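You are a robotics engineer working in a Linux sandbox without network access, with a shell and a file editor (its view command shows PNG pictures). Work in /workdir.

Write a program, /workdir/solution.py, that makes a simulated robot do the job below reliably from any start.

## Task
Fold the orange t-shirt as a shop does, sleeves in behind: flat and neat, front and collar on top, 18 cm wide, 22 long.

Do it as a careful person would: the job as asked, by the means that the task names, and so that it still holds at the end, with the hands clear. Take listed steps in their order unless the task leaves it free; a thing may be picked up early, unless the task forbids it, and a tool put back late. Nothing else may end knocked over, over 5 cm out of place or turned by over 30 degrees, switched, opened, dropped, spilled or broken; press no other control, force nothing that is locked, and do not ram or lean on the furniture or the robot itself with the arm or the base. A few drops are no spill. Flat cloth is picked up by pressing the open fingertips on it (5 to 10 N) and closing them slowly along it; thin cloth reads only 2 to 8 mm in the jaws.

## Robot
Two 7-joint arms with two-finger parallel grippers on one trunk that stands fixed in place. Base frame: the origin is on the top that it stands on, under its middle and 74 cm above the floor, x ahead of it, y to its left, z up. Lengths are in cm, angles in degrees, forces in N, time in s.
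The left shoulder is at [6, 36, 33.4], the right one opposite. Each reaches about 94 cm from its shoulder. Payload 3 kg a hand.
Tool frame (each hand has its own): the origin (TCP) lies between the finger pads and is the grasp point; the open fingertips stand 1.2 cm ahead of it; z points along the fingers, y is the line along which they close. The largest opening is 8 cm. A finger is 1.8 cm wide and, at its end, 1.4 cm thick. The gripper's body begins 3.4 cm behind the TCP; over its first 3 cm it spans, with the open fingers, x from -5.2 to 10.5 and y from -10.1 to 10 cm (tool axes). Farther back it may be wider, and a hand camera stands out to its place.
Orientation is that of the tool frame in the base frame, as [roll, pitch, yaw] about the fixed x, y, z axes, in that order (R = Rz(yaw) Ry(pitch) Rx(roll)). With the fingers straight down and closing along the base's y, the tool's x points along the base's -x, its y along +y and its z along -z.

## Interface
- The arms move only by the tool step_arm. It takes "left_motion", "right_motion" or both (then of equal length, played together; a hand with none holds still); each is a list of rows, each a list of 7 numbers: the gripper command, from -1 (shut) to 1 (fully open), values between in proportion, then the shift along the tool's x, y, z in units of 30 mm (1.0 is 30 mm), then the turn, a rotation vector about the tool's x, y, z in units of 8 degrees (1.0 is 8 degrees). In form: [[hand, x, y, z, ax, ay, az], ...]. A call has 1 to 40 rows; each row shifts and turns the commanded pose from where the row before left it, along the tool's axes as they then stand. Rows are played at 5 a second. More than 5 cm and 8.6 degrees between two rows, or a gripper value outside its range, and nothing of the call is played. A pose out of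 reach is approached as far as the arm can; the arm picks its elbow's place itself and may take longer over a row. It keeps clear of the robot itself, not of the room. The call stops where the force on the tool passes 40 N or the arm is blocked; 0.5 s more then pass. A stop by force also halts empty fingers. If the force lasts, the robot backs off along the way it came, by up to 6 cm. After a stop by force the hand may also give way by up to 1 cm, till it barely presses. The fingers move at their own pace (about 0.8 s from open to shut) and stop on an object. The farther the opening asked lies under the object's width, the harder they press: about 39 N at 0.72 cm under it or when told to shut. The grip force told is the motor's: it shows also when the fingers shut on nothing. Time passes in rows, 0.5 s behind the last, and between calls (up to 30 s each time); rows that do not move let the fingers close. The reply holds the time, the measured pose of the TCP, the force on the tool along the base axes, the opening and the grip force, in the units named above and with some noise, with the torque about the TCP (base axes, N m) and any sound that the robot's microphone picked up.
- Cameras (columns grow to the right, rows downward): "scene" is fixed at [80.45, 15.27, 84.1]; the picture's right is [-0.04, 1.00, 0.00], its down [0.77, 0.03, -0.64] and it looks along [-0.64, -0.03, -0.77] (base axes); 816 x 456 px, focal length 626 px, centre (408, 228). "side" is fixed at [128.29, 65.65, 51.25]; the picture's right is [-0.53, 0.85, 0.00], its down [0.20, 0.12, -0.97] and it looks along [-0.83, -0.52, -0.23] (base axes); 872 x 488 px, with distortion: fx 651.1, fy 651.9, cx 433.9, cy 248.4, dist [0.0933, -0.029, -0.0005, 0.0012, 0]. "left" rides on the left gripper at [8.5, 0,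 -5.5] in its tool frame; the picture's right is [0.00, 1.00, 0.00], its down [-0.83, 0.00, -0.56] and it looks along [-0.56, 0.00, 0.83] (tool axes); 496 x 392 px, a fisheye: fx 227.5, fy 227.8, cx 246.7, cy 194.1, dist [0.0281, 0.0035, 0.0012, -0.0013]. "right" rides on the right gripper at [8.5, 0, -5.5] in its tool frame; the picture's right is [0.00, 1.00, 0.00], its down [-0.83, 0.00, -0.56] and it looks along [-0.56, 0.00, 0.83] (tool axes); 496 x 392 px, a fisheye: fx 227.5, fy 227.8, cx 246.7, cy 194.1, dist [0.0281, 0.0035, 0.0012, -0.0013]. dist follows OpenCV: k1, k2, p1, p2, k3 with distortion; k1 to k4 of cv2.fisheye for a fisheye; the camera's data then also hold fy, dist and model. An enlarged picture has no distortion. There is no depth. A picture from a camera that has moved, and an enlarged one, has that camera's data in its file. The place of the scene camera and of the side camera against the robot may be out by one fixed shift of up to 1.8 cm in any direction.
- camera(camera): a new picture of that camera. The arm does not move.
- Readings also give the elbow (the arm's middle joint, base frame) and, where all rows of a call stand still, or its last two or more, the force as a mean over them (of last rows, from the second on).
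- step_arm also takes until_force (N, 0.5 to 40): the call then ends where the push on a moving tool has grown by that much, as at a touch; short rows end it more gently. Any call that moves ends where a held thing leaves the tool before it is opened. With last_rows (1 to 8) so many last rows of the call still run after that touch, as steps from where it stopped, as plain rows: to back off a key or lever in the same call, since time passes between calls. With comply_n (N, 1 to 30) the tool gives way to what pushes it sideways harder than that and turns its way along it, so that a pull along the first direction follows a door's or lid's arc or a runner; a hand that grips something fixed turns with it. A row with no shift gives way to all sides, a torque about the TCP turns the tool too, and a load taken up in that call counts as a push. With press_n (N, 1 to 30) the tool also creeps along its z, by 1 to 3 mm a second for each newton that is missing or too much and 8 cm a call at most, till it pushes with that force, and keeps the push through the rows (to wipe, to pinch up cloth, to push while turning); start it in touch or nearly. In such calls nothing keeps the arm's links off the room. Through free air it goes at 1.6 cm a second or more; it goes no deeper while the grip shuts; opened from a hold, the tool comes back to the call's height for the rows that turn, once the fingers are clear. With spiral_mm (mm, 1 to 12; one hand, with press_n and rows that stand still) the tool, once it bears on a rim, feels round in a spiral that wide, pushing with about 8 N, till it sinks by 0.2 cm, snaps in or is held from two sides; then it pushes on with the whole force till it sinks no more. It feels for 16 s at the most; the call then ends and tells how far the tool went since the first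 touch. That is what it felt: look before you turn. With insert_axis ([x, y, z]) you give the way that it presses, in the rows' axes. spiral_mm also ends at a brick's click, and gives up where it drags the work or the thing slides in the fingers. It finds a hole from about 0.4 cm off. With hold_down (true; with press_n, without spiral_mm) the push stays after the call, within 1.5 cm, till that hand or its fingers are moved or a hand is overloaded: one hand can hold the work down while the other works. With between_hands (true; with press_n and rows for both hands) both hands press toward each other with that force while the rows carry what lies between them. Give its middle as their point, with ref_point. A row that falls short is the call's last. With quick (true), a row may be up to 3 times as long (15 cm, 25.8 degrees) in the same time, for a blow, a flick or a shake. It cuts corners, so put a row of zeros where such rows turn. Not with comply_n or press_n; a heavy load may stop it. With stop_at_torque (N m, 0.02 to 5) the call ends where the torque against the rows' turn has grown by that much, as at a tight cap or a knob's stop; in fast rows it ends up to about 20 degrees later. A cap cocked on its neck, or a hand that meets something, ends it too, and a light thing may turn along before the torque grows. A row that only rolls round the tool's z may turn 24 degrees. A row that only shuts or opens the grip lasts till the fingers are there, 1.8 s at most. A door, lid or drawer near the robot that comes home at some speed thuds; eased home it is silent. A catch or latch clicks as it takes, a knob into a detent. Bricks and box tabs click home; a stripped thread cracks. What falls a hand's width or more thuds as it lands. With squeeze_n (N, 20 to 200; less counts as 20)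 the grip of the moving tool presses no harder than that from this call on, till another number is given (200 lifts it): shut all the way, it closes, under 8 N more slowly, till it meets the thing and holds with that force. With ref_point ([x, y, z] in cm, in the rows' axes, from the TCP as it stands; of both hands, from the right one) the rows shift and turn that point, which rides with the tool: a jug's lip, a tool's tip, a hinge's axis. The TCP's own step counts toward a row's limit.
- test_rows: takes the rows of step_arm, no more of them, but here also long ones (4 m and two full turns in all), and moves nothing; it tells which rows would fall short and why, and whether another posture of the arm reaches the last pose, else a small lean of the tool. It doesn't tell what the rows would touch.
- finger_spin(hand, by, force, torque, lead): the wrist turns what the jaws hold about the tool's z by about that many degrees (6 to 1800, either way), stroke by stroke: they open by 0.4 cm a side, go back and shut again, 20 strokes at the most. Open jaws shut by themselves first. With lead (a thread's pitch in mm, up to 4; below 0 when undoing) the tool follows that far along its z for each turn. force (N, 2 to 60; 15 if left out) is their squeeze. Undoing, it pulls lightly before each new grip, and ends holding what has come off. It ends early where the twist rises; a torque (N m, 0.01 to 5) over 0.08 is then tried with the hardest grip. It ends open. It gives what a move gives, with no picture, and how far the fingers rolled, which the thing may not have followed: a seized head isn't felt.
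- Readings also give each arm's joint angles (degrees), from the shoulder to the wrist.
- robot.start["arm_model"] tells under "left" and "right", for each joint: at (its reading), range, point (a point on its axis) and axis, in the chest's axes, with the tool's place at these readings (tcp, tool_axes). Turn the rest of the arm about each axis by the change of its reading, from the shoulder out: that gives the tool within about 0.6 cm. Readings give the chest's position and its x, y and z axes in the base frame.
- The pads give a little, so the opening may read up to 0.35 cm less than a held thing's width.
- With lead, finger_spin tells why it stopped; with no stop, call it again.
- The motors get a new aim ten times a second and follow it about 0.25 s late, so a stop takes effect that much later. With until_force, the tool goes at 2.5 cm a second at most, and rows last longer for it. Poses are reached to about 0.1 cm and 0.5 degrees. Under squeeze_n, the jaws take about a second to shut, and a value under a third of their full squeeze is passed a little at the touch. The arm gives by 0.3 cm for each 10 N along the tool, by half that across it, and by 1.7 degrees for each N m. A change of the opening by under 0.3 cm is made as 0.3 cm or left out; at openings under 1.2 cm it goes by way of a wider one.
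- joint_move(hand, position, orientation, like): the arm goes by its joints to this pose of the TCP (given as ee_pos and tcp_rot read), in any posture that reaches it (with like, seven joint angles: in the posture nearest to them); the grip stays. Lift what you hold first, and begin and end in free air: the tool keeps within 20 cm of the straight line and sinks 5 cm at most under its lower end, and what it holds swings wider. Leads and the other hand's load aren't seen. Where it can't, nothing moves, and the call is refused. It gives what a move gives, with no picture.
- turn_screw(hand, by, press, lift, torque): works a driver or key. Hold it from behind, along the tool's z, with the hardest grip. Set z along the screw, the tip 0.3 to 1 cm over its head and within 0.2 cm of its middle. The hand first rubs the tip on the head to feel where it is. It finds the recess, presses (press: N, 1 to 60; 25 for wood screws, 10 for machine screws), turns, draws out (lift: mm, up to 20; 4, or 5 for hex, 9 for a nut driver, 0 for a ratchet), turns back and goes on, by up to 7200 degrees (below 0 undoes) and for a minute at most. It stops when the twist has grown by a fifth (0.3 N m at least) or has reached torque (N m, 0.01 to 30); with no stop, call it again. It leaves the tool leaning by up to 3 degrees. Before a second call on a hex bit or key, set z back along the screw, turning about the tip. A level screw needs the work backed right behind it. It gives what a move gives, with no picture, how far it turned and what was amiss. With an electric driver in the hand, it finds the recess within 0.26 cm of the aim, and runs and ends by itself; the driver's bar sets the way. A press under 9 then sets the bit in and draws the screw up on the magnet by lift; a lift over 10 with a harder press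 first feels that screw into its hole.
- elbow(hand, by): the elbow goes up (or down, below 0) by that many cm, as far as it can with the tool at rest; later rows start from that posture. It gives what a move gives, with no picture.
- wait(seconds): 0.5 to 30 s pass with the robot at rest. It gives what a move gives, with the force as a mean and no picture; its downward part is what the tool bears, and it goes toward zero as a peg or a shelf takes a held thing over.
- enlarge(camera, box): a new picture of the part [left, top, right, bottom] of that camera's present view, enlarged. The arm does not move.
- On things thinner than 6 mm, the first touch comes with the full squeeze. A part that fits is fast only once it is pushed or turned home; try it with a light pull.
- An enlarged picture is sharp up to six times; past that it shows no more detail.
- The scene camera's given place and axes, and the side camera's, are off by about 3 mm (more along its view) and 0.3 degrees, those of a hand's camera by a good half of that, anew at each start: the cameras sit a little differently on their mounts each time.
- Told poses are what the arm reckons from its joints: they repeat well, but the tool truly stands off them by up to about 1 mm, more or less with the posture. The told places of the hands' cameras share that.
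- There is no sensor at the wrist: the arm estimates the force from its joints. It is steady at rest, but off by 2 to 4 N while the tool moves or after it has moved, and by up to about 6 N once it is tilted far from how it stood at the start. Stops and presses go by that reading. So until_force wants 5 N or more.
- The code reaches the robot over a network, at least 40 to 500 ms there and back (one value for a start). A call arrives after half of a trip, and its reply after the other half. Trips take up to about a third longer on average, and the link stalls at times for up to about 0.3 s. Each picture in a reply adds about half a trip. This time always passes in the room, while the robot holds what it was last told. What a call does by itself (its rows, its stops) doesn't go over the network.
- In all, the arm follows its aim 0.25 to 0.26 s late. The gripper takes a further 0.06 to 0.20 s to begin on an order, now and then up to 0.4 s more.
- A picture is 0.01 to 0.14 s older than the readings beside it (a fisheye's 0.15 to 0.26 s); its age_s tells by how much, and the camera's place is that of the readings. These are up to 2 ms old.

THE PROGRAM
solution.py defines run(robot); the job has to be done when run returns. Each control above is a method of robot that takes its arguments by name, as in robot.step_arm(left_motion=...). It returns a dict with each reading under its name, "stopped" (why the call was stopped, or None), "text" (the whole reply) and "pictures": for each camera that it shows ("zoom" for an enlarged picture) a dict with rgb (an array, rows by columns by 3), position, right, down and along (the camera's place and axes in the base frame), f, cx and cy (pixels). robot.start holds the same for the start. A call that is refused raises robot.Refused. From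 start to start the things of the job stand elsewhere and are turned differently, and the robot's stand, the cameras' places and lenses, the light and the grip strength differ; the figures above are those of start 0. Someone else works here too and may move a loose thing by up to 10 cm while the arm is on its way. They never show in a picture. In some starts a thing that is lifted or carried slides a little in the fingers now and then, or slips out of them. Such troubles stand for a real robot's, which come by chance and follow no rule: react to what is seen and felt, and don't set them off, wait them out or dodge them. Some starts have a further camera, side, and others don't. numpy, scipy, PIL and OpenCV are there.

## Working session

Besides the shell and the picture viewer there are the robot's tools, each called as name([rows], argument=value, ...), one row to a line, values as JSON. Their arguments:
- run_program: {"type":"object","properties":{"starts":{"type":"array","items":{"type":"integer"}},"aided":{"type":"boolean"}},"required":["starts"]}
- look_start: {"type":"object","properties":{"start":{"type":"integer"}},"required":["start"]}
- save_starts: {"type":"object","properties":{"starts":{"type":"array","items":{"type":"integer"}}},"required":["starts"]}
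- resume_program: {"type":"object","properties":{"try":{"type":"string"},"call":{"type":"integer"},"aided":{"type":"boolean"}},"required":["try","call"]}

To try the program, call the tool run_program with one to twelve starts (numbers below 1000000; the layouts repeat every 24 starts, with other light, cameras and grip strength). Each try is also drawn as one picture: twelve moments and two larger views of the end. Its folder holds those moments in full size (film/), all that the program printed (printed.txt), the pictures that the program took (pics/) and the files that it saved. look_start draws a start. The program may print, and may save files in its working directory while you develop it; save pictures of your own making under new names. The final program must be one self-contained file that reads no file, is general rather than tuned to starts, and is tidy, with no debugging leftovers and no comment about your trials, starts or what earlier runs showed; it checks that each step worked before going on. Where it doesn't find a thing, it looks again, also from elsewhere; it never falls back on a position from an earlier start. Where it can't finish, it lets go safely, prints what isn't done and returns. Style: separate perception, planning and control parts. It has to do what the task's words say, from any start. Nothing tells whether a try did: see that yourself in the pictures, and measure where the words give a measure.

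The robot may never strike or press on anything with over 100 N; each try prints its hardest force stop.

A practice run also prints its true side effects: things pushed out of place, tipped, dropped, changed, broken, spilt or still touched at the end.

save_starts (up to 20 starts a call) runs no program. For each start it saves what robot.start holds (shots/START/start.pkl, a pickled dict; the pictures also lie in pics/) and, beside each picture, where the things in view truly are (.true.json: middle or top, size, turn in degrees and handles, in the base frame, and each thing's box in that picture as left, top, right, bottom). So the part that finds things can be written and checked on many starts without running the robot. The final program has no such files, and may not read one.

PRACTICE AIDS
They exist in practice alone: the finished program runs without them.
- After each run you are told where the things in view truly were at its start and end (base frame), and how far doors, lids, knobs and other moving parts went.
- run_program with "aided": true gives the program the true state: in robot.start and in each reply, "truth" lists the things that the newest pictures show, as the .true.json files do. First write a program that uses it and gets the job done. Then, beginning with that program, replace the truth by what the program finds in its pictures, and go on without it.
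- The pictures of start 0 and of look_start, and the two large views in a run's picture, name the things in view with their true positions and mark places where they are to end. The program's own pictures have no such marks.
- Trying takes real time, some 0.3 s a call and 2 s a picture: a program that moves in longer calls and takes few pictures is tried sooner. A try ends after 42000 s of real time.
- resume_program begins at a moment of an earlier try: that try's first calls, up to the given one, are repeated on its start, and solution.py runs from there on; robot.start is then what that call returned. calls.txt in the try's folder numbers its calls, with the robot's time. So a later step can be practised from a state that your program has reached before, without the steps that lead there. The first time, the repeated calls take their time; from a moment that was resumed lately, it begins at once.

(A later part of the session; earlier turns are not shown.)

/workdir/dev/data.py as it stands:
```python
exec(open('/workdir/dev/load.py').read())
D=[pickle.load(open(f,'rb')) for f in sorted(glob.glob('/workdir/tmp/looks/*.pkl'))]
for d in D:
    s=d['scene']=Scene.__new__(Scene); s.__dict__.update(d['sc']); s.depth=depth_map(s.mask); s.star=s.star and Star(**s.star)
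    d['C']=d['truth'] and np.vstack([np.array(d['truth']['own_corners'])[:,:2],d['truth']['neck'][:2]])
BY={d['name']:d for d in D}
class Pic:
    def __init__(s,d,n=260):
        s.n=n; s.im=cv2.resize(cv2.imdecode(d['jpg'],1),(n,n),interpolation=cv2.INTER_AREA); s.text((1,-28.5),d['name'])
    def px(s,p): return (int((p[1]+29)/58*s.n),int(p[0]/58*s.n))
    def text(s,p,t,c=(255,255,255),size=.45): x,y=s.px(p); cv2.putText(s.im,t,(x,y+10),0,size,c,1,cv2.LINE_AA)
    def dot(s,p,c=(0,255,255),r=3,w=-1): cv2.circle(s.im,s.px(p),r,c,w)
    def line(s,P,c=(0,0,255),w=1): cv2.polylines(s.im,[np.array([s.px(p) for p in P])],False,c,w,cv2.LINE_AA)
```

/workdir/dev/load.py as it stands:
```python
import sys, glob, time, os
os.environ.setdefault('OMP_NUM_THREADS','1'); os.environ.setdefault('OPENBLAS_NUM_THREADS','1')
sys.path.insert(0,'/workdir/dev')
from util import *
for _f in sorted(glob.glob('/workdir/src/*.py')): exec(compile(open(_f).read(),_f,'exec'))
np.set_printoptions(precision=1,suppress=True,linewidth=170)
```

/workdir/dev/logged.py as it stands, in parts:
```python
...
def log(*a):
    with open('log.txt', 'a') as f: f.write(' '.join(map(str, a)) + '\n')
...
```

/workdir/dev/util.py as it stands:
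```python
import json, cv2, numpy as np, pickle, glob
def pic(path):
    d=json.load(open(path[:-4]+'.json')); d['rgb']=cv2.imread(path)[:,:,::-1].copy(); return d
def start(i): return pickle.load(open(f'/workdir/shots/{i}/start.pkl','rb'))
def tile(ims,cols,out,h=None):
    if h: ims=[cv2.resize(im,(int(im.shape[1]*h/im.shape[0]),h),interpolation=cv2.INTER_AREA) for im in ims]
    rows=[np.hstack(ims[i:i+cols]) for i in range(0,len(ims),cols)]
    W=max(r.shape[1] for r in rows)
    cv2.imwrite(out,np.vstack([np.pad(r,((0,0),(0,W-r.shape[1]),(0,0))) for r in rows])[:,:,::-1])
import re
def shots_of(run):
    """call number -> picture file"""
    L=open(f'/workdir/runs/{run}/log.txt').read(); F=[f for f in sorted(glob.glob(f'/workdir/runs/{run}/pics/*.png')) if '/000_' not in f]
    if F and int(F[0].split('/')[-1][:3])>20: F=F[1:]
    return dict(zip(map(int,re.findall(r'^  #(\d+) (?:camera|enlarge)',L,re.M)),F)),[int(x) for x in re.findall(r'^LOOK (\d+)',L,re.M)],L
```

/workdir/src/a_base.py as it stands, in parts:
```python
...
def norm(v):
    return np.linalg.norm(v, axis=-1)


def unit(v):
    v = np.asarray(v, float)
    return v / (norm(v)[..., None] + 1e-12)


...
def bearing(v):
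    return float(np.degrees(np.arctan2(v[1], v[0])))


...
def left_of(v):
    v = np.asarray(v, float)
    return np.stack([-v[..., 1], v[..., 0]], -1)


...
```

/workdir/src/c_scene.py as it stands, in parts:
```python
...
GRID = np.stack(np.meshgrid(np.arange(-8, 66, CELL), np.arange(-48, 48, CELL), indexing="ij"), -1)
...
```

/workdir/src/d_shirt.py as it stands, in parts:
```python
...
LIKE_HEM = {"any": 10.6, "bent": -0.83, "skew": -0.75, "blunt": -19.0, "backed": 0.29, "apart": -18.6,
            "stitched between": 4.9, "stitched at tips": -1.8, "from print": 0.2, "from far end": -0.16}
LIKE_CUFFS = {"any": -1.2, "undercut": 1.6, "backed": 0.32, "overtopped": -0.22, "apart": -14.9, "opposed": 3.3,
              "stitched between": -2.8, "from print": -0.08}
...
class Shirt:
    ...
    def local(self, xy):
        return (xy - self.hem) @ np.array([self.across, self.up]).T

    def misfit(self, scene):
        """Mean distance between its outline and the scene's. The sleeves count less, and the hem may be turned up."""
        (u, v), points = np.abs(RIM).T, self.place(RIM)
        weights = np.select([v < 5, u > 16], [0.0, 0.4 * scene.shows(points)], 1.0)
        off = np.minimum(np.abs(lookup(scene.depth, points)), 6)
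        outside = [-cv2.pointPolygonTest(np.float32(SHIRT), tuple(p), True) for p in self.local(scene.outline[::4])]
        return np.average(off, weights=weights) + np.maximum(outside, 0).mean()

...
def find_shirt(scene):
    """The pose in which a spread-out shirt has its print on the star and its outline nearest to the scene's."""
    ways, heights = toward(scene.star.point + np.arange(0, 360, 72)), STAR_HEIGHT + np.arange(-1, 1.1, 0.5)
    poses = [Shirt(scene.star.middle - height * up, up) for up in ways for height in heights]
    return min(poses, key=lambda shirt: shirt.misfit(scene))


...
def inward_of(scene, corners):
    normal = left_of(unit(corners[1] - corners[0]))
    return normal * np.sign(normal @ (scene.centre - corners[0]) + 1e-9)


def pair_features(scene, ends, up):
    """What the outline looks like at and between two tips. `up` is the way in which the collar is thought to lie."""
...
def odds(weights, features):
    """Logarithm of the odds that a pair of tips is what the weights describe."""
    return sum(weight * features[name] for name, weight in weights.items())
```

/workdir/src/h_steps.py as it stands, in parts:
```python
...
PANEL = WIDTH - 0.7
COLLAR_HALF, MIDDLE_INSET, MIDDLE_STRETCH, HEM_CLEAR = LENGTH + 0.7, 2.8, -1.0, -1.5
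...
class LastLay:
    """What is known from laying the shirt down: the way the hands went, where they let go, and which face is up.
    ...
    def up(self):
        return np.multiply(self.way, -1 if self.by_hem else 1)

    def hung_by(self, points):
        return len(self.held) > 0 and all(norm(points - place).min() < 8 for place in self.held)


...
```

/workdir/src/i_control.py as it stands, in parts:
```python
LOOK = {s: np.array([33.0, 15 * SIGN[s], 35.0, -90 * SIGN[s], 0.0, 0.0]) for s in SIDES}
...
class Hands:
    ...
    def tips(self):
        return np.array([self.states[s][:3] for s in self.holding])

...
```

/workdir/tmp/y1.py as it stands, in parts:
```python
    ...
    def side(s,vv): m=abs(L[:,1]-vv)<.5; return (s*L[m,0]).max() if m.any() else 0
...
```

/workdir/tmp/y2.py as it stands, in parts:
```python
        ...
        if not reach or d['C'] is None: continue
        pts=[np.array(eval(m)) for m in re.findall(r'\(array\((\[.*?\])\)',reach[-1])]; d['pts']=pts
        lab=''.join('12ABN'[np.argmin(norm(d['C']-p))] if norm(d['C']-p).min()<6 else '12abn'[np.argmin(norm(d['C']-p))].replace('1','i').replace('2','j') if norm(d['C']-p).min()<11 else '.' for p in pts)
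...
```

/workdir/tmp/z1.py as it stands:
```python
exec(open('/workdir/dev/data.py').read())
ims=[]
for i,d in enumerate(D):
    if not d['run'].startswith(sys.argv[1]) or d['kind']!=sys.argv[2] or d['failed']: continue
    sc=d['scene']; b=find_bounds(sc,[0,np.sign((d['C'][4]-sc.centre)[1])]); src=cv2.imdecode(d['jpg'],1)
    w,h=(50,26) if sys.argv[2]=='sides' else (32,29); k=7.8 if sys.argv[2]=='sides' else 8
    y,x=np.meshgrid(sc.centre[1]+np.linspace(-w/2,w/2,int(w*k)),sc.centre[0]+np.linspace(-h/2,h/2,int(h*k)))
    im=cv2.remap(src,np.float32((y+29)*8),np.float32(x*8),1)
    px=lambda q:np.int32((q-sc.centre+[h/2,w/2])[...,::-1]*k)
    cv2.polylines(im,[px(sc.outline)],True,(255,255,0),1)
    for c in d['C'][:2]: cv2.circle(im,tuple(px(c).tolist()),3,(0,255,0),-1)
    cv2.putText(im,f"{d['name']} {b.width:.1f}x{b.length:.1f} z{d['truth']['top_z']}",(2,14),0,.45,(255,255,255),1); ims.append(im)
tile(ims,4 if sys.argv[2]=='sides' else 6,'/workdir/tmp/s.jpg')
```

View /workdir/tmp/s.jpg

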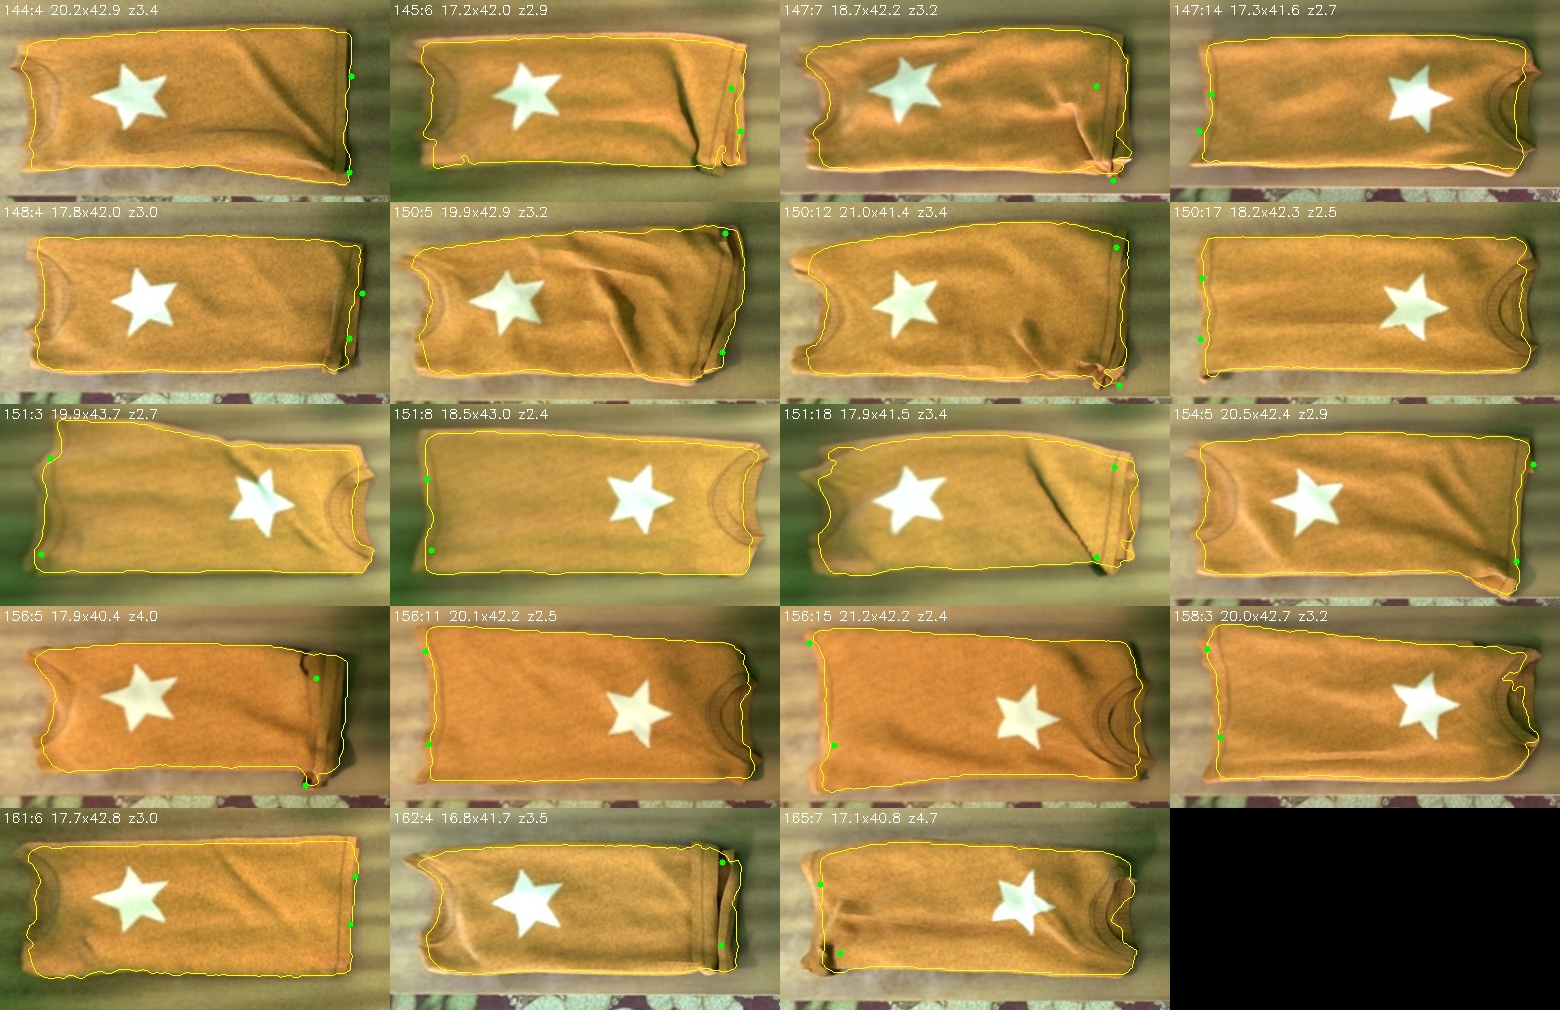

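```bash
cd /workdir && python3 tmp/z1.py 025 halve; cp tmp/s.jpg tmp/packets025.jpg
```

```text
(no output)
```

View /workdir/tmp/s.jpg

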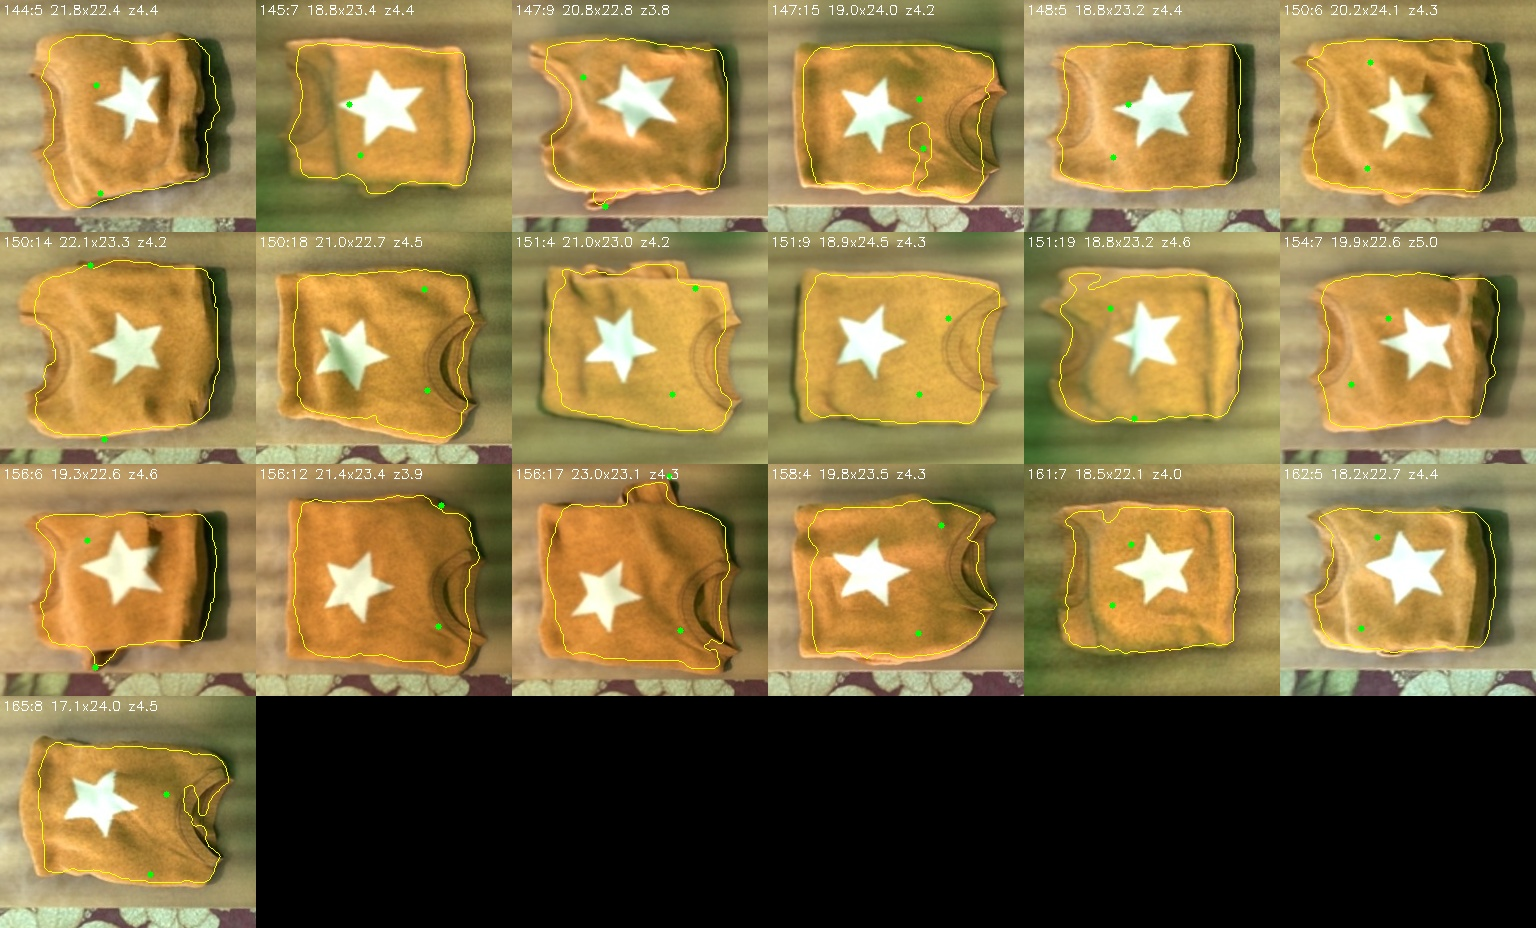

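```bash
cd /workdir && cat > tmp/z2.py <<'E'
exec(open('/workdir/dev/data.py').read())
for i,e in enumerate(D):
    if e['kind']!='sides' or e['failed']: continue
    d=D[i-1]; sc=d['scene']; sh=find_shirt(sc)
    if sh.misfit(sc)>1.8: continue
    L=open(f"/workdir/runs/{d['run']}/log.txt").read(); part=re.split(r'^LOOK',L,flags=re.M)[1:][d['j']]
    reach=[l for l in part.split('\n') if l.startswith('reach') and not l.endswith('None')][-1]
    pts=np.array([eval(m) for m in re.findall(r'\(array\((\[.*?\])\)',reach)]); P=sh.local(pts); k=np.argmin(P[:,1])
    W=re.findall(r'^      ([lr]) p=.* w=(\S+)',part,re.M); w=[[float(x) for s,x in W if s==h and float(x)<1.5][-1] for h in 'lr']
    C=sh.local(d['C'][:2]); o=np.argsort(C[:,0]); G=sh.local(GRID[sc.mask]); side=lambda v:(G[abs(G[:,1]-v)<.5,0].min(),G[abs(G[:,1]-v)<.5,0].max())
    s=e['scene']; X=GRID[s.mask]; y=X[:,1]*np.sign(sh.up[1]); y=y-y.min(); end=min(s.edge-4.5,42)
    ed=lambda v:X[abs(y-v)<.5,0]-end
    print(f"{e['name']:7}b{bearing(sh.up):4.0f} pin",P[k],f"w{w[k]:.2f} c",C[o].ravel(),'s9',np.array(side(9)),'| in',np.array([ed(v).min() for v in (3,12,22,34)]),'out',np.array([ed(v).max() for v in (3,22,34)]),'c',e['C'][o,0]-end)
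E
python3 tmp/z2.py | sed 's/  */ /g'
```

```text
122:3 b 91 pin [9.2 3.4] w0.32 c [-13.8 3.2 15. 2.2] s9 [-13.2 16.1] | in [-14. -14.5 -14.2 -13.8] out [1.2 1. 1.2] c [-9.7 -2.9]
125:5 b 95 pin [8.6 8.1] w0.24 c [-15.3 10.3 14.7 9.9] s9 [-15.2 13.9] | in [-13.2 -14.8 -14.5 -14.2] out [ 0.8 -1. 1. ] c [-14.6 -1.4]
125:16 b 92 pin [9.2 6.1] w0.40 c [-10.8 8.1 12.2 7.9] s9 [-14.3 14.7] | in [-14. -14.5 -14.5 -14.5] out [0.5 0.5 1. ] c [-11.4 0.2]
129:5 b 94 pin [8.5 4.6] w0.23 c [-12.7 3.4 14.1 2.3] s9 [-14.9 15. ] | in [-17.2 -17.5 -16.5 -15. ] out [2. 1.2 1.5] c [-15.4 -2.3]
131:6 b 95 pin [7.3 7.1] w0.36 c [-16. 4.6 12.4 2.4] s9 [-13.6 14.1] | in [-12.5 -14.8 -15. -14.2] out [1. 1. 1.] c [-8.2 -4.1]
133:4 b -91 pin [7. 3.4] w0.50 c [-16.3 1.4 13.4 0.7] s9 [-15.7 14.3] | in [-14.1 -14.6 -14.9 -15.1] out [ 0.9 -0.1 0.4] c [-10.1 -5.4]
135:6 b -90 pin [7.7 4.8] w0.35 c [-13.1 6.1 15.4 6.5] s9 [-13.4 14.4] | in [-16.2 -17.2 -16.2 -15. ] out [0.5 0. 0.8] c [-13.9 -1. ]
140:15 b 104 pin [7.3 5.4] w0.34 c [-13.1 11.1 15. 3.2] s9 [-14.1 15. ] | in [-12.2 -13.8 -14.5 -14.2] out [0. 0.5 0.5] c [-4.7 -6.4]
144:4 b -88 pin [8.3 5.7] w0.30 c [-14.2 3.2 14. 5.2] s9 [-14.8 16. ] | in [-17.4 -17.4 -17.1 -16.1] out [2.4 0.4 0.1] c [-11.3 1. ]
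145:6 b -87 pin [8.3 5.5] w0.27 c [-13.6 3.2 16.8 3.3] s9 [-13.5 15.1] | in [-15. -15.8 -15.8 -15.5] out [0.5 0.2 0.2] c [-9.3 -3.8]
147:7 b -94 pin [8.3 4.5] w0.22 c [-13.5 7.3 13.5 5.4] s9 [-15.1 13. ] | in [-15.9 -16.9 -16.4 -15.6] out [1.6 0.9 1.1] c [-9.5 2.6]
147:14 b 71 pin [8.3 4.7] w0.35 c [-15.8 2.9 11.5 2.7] s9 [-16.9 12.7] | in [-14.4 -14.9 -15.1 -14.9] out [1.1 1.4 1.1] c [-7.6 -2.9]
148:4 b -90 pin [8.3 5. ] w0.31 c [-14.8 2.6 12.9 3.8] s9 [-15.1 14.9] | in [-15. -15.8 -16. -15.8] out [1.2 1.5 1.5] c [-8.6 -2.8]
150:5 b -84 pin [8.3 7. ] w0.30 c [-10.7 4.2 17.8 6.7] s9 [-12.4 16.1] | in [-17.9 -17.6 -17.4 -16.1] out [0.1 1.1 0.9] c [-17.1 -1.9]
150:12 b -92 pin [8.3 5.4] w0.27 c [-12.8 6.4 15.8 7.1] s9 [-13.8 14. ] | in [-16.9 -18.1 -17.6 -15.9] out [2.9 1.4 1.1] c [-14.9 2.8]
150:17 b 90 pin [8.3 4.3] w0.24 c [-14. 0.8 15.4 1.8] s9 [-15.3 15.4] | in [-16.1 -16.1 -16.4 -16.1] out [0.9 0.6 1.1] c [-10.9 -3. ]
151:3 b 92 pin [8.3 2.7] w0.29 c [-14.8 1.5 12.6 1.1] s9 [-15.1 14.1] | in [-18.2 -18. -16. -14.8] out [1.2 1. 1.2] c [-13.4 -1.1]
151:8 b 88 pin [8.3 3.7] w0.32 c [-15.7 2.1 12.1 2.3] s9 [-16.8 14. ] | in [-16.2 -16. -15.5 -14.8] out [2. 1.8 2. ] c [-10.2 -1. ]
151:18 b -85 pin [8.3 5.5] w0.27 c [-13. 5.4 14.8 5.6] s9 [-13.6 15.3] | in [-13.8 -16. -16.5 -15.2] out [0.5 0.8 1.5] c [-12.4 -0.9]
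154:5 b -84 pin [8.3 4.7] w0.38 c [-12.6 1. 16.3 2.5] s9 [-14. 16.] | in [-16.5 -16.5 -17. -16. ] out [3.8 1.2 1.2] c [-12.9 -0.5]
156:5 b -88 pin [8.3 6. ] w0.47 c [-14. 5.6 14.9 8.3] s9 [-13.8 14.4] | in [-13.8 -14.8 -15. -14.5] out [1.8 0.8 1.2] c [-10.6 3.1]
156:11 b 96 pin [8.3 3.8] w0.34 c [-15.9 2.4 14.3 0.8] s9 [-16.2 15. ] | in [-17.8 -17.2 -16.8 -16. ] out [2. 1.8 1.8] c [-14.6 -2.6]
156:15 b 91 pin [8.3 4.7] w0.36 c [-13.4 5. 9.6 4.1] s9 [-14.5 12. ] | in [-17.8 -17.5 -16.8 -16.2] out [3.2 1. 1.2] c [-15.8 -2.8]
158:3 b 91 pin [8.3 4.7] w0.33 c [-13.9 6. 13.5 2.7] s9 [-15.8 14.2] | in [-17.8 -17. -15.8 -15. ] out [2. 2. 2.] c [-14.6 -3.3]
161:6 b -89 pin [8.3 5. ] w0.32 c [-13.8 2.7 14.3 3.1] s9 [-14. 14.5] | in [-15.5 -15.2 -15. -14.8] out [1.8 1.5 1.5] c [-11. -4.8]
162:4 b -89 pin [8.3 4.7] w0.40 c [-13.8 5.7 15.8 4.6] s9 [-14.6 15.2] | in [-14.2 -15. -15. -14.5] out [1.2 1. 1.5] c [-12.9 -2.1]
165:7 b 97 pin [8.3 4.8] w0.32 c [-16.7 7.3 13.2 4.7] s9 [-15.4 13.6] | in [-15. -16. -15.5 -14.8] out [0.8 0.5 1. ] c [-10.6 -1.8]
```

```bash
cd /workdir
cat > tmp/y5.py <<'E'
exec(open('/workdir/dev/data.py').read())
ims=[]
for n in sys.argv[2:]:
    d=BY[n]; p=Pic(d,1560//int(sys.argv[1])); p.line(d['scene'].outline,(255,255,0))
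    for c,t in zip(d['C'],'12ABN'): p.dot(c,(0,255,0),2); p.text(c,t,(0,255,0))
    L=open(f"/workdir/runs/{d['run']}/log.txt").read(); part=re.split(r'^LOOK',L,flags=re.M)[1:][d['j']]
    reach=[l for l in part.split('\n') if l.startswith('reach') and not l.endswith('None')]
    for m in re.findall(r'\(array\((\[.*?\])\)',reach[-1]) if reach else []: p.dot(eval(m),(0,0,255),5,1)
    ims.append(p.im)
tile(ims,int(sys.argv[1]),'/workdir/tmp/s.jpg')
E
python3 tmp/y5.py 5 144:{5..17} 156:17 156:18; grep -v "^ \|TRUTH" runs/025_start144/log.txt | grep "reach\|NOTE width\|^LOOK" | sed 's/(array.*//; s/array//g' | tail -52 | cut -c1-100
```

```text
LOOK 4 area 263.8125 edge 39.875 star 2.1875
reach [([ 16.7, -10.7]), ([25.9,  7.1])] 34s (('left', 'right'), 68, 0.8, [
NOTE width 27.136634406857524 limit 42.5
LOOK 26 area 978.6875 edge 39.875 star 30.6875
reach [([ 7. , -0.5]), ([ 25.8, -13.1])] 0s None
reach [([10.3, 23.1]), ([37.5,  5.6])] 13s (('left', 'right'), 32, 0.35, [
NOTE width 32.52352954689452 limit 42.5
LOOK 49 area 869.9375 edge 39.875 star 24.3125
reach [([12.1, -3.3]), ([38.8,  0.7])] 6s (('left', 'right'), 52, 0.33, [
NOTE width None limit 28.87021904655841
LOOK 70 area 1259.375 edge 39.875 star 34.3125
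reach [([28.5, 22.8]), ([ 29.7, -11.7])] 4s (('left', 'right'), 45, 0.44, [
LOOK 85 area 736.0 edge 39.875 star 37.4375
reach [([21.1,  0.6]), ([32.6,  0.1])] 1s (('left', 'right'), 3, 0.08, [
LOOK 99 area 389.4375 edge 39.875 star 49.875
reach [([ 37.2, -15.3]), ([ 18.5, -17.5])] 9s (('left', 'right'), 32, 0.46, [
NOTE width 19.024457773613822 limit 42.5
LOOK 121 area 847.9375 edge 39.875 star 47.375
reach [([14. , 11.1]), ([34.6,  9.9])] 9s (('left', 'right'), 44, 0.54, [
NOTE width 22.785147281217494 limit 30.444976935967606
LOOK 140 area 971.0625 edge 39.875 star 38.875
reach [([37.7, -5.9]), ([ 15.7, -10.6])] 27s (('left', 'right'), 27, 0.38, [
LOOK 159 area 383.9375 edge 39.875 star 29.625
reach [([ 35.6, -13.7]), ([23.2,  8.5])] 9s (('left', 'right'), 27, 0.64, [
NOTE width 38.17604422358867 limit 42.5
LOOK 182 area 363.8125 edge 39.875 star 14.6875
reach [([ 35. , -18.5]), ([25.9, -5.2])] 36s (('left', 'right'), 49, 0.66, [
NOTE width 26.618361581743734 limit 42.5
LOOK 203 area 853.8125 edge 39.875 star 0.0
reach [([18.8, 17.3]), ([ 20.3, -18.2])] 1s (('left', 'right'), 13, 0.16, [
NOTE width 39.952205895189586 limit 42.5
LOOK 221 area 680.1875 edge 39.875 star 0.0
reach [([ 38.2, -18.1]), ([19.5, 10.7])] 1s (('left', 'right'), 3, 0.09, [
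NOTE width None limit 42.5
LOOK 239 area 362.8125 edge 39.875 star 0.0
reach [([33.5, 18.7]), ([25.4,  7. ])] 23s (('left', 'right'), 45, 0.58, [
NOTE width 29.692045404070416 limit 42.5
LOOK 260 area 605.625 edge 39.875 star 35.5625
reach [([15.6,  6.1]), ([14.8, -7.6])] 6s (('left', 'right'), 87, 0.84, [
LOOK 276 area 589.6875 edge 39.875 star 35.1875
reach [([14.8,  4.6]), ([ 36.4, -12.5])] 12s (('left', 'right'), 19, 0.29, [
NOTE width 38.796558676167024 limit 42.5
LOOK 297 area 458.6875 edge 39.875 star 39.25
reach [([ 27.2, -10.1]), ([30.6, 18.5])] 17s (('left', 'right'), 21, 0.5, [
NOTE width 32.25625730794128 limit 42.5
LOOK 317 area 873.9375 edge 39.875 star 38.5
reach [([14.4, 17.2]), ([ 36.8, -13.3])] 1s (('left', 'right'), 15, 0.19, [
NOTE width None limit 42.5
LOOK 337 area 375.0625 edge 39.875 star 0.0
```

View /workdir/tmp/s.jpg

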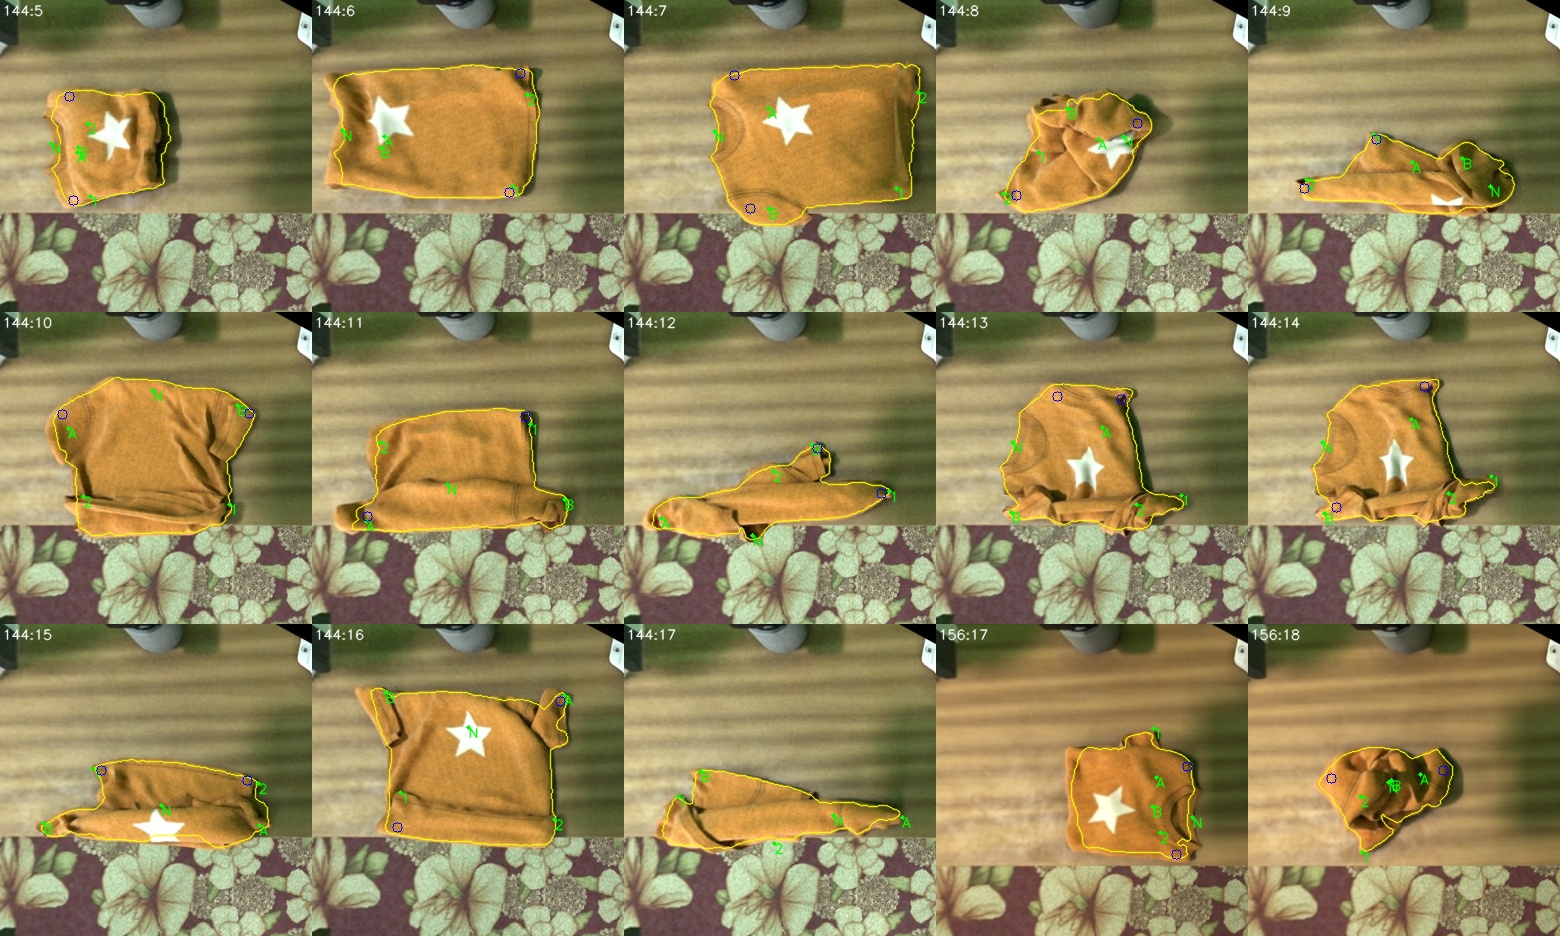

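```bash
cd /workdir && cat > tmp/z3.py <<'E'
exec(open('/workdir/dev/data.py').read())
rows=[]; n=0
for d in D:
    if d['j']==0: n=0
    if not d['failed']: n=n+1 if d['kind']=='hem' else 0
    if not d['zoomed'] or d['C'] is None or d['j']==0 or d['kind'] in('sides','halve'): continue
    l=d['last']; last=LastLay(l['way'],l['held'],n) if l else LastLay(); sc=d['scene']; C=d['C']
    for a,b in itertools.combinations(sc.tips(),2):
        P=sc.outline[[a,b]]
        if norm(P[0]-P[1])<=14: continue
        f=pair_features(sc,[a,b],last.up); line=unit(P[0]-P[1])
        f['askew']=abs(line@last.way) if l else .5
        f['lag']=min((P@last.way).max()-(sc.outline@last.way).min(),20) if l else 12
        f['lag1']=min((P@last.way).min()-(sc.outline@last.way).min(),10) if l else 5
        f['again']=float(last.hung_by(P))
        f['nheld']=sum(norm(P-h).min()<8 for h in last.held)
        f['off31']=abs(f['span']-28); f['short']=max(26-f['span'],0); f['long']=max(f['span']-32,0)
        f['beyond']=min(((P[0]-sc.outline)@inward_of(sc,P)).max(),12)
        f['centre']=abs((sc.centre-P[0])@left_of(line)); f['even']=abs((sc.centre-P.mean(0))@line)
        f['staraxis']=abs((sc.star.middle-P.mean(0))@line) if sc.star else 4
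        dist=lambda k:min(max(norm(P-C[k])),max(norm(P[::-1]-C[k])))
        rows.append(dict(name=d['name'],run=d['run'],f=f,hem=dist([0,1]),cuff=dist([2,3]),area=sc.area,by_hem=n,up=sc.face_up,lab=''.join('12ABN'[np.argmin(norm(C-p))] if norm(C-p).min()<8 else '.' for p in P)))
pickle.dump(rows,open('/workdir/tmp/z3.pkl','wb')); print(len(rows),len({r['name'] for r in rows}))
E
python3 tmp/z3.py; cat > tmp/z4.py <<'E'
exec(open('/workdir/dev/load.py').read())
R=pickle.load(open('/workdir/tmp/z3.pkl','rb'))
def fit(X,y,w,lam=1.):
    m,s=X.mean(0),X.std(0)+1e-9; Z=np.c_[(X-m)/s,np.ones(len(X))]; b=np.zeros(Z.shape[1]); L=lam*np.diag([1]*X.shape[1]+[0.])
    for _ in range(30):
        p=1/(1+np.exp(-Z@b)); b-=np.linalg.solve((Z.T*w*p*(1-p))@Z+L,Z.T@(w*(p-y))+L@b)
    return np.r_[b[:-1]/s,b[-1]-(b[:-1]*m/s).sum()]
def cv(rows,names,y,w):
    X=np.array([[r['f'][n] for n in names] for r in rows]); runs=np.array([r['run'] for r in rows]); z=np.zeros(len(y))
    for k in set(runs):
        t=runs==k; b=fit(X[~t],y[~t],w[~t]); z[t]=X[t]@b[:-1]+b[-1]
    return (w*np.log1p(np.exp(-(2*y-1)*z))).sum(),z,fit(X,y,w)
def top(rows,z,key,lim):
    ok=n=0
    for nm in {r['name'] for r in rows}:
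        I=[i for i,r in enumerate(rows) if r['name']==nm]
        if min(rows[i][key] for i in I)<lim: n+=1; ok+=rows[max(I,key=lambda i:z[i])][key]<lim+2
    return f'{ok}/{n}'
if __name__=='__main__':
  for key,lim,old,sel in (('hem',6,LIKE_HEM,lambda r:r['f']['span']>16.5),('cuff',8,LIKE_CUFFS,lambda r:not r['by_hem'])):
    rows=[r for r in R if sel(r)]; y=np.array([r[key]<lim for r in rows],float); w=np.array([not lim<=r[key]<lim+2.5 for r in rows],float)
    z=np.array([odds(old,r['f']) for r in rows]); print(key,len(rows),y.sum(),'old',round((w*np.log1p(np.exp(-(2*y-1)*z))).sum()),top(rows,z,key,lim))
    names=[]; allf=[k for k in rows[0]['f'] if k!='any']
    for _ in range(10):
        best=min((cv(rows,names+[k],y,w)[0],k) for k in allf if k not in names); names.append(best[1]); l,z,b=cv(rows,names,y,w); print('  +',best[1],round(l),top(rows,z,key,lim))
    print(dict(zip(names+['any'],b.round(2).tolist())))
E
python3 tmp/z4.py
```

```text
3207 169
hem 3007 152.0 old 191 113/126
  + from far end 321 102/126
  + stitched between 259 104/126
  + centre 222 106/126
  + blunt 207 108/126
  + long 196 106/126
  + from print 185 108/126
  + staraxis 177 108/126
  + even 173 112/126
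  + backed 154 118/126
  + bent 150 118/126
{'from far end': -0.26, 'stitched between': 3.91, 'centre': 0.1, 'blunt': -20.62, 'long': -0.55, 'from print': 0.16, 'staraxis': -0.33, 'even': 0.4, 'backed': 0.54, 'bent': -0.56, 'any': 3.35}
cuff 1883 165.0 old 450 44/74
  + undercut 507 25/74
  + overtopped 477 38/74
  + backed 432 41/74
  + staraxis 416 47/74
  + stitched between 402 47/74
  + from print 400 47/74
  + off31 399 47/74
  + stitched at tips 399 47/74
  + centre 400 47/74
  + lag 401 47/74
{'undercut': 1.2, 'overtopped': -0.23, 'backed': 0.32, 'staraxis': -0.35, 'stitched between': -4.22, 'from print': 0.04, 'off31': -0.05, 'stitched at tips': 0.25, 'centre': 0.05, 'lag': -0.05, 'any': -1.53}
```

```bash
cd /workdir && ls && ls src dev bak runs | head -120 && wc -l src/*.py && cat build.sh
```

```text
__pycache__
bak
build.sh
dev
pics
runs
shots
solution.py
src
start0
tmp
bak:
011
012
014
016
017
020
021
022
023
024

dev:
all_looks.py
brief.py
cam.py
creases.py
ctl0.py
data.py
draw.py
e1.py
e2.py
e3.py
e4.py
edges.py
ex.sh
exp.py
exsheet.py
gap.py
grips.py
heap.npy
held.py
kin.py
load.py
logged.py
looks.py
mkdata.py
mkvar.py
mock.py
model49.py
old_g.txt
old_h.txt
sheet.py
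story.py
sub.py
util.py
v12.py
v14.py
v20.py
v22.py
v24.py
why.py
x1.py
x2.py
x3.py
x4.py
x5.py
x6.py
x7.py
x8.py
zoom.py

runs:
003_start0
004_start10
004_start12
004_start13
004_start4
005_start11
005_start13
005_start17
005_start19
005_start22
005_start4
006_start0
006_start22
007_start0
007_start1
007_start10
007_start11
007_start12
007_start13
007_start17
007_start2
007_start3
007_start4
007_start5
007_start6
008_start1
008_start10
008_start11
008_start12
008_start13
008_start17
008_start2
008_start3
008_start4
008_start5
008_start6
008_start8
009_start1
010_start2
011_start24
011_start25
011_start26
011_start27
011_start28
011_start29
011_start30
011_start32
011_start34
011_start35
011_start36
011_start41
013_start48
013_start49
013_start51
013_start52
013_start55
013_start57
   71 src/a_base.py
   69 src/b_view.py
  208 src/c_scene.py
  106 src/d_shirt.py
   48 src/e_arm.py
  160 src/f_motion.py
  113 src/g_strokes.py
  171 src/h_steps.py
  310 src/i_control.py
  165 src/j_job.py
 1421 total
#!/bin/sh
# build.sh [extra dev files]: joins src (and the dev files) into solution.py
cd /workdir; cat src/*.py "$@" > solution.py; python3 -m py_compile solution.py && wc -l solution.py
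```

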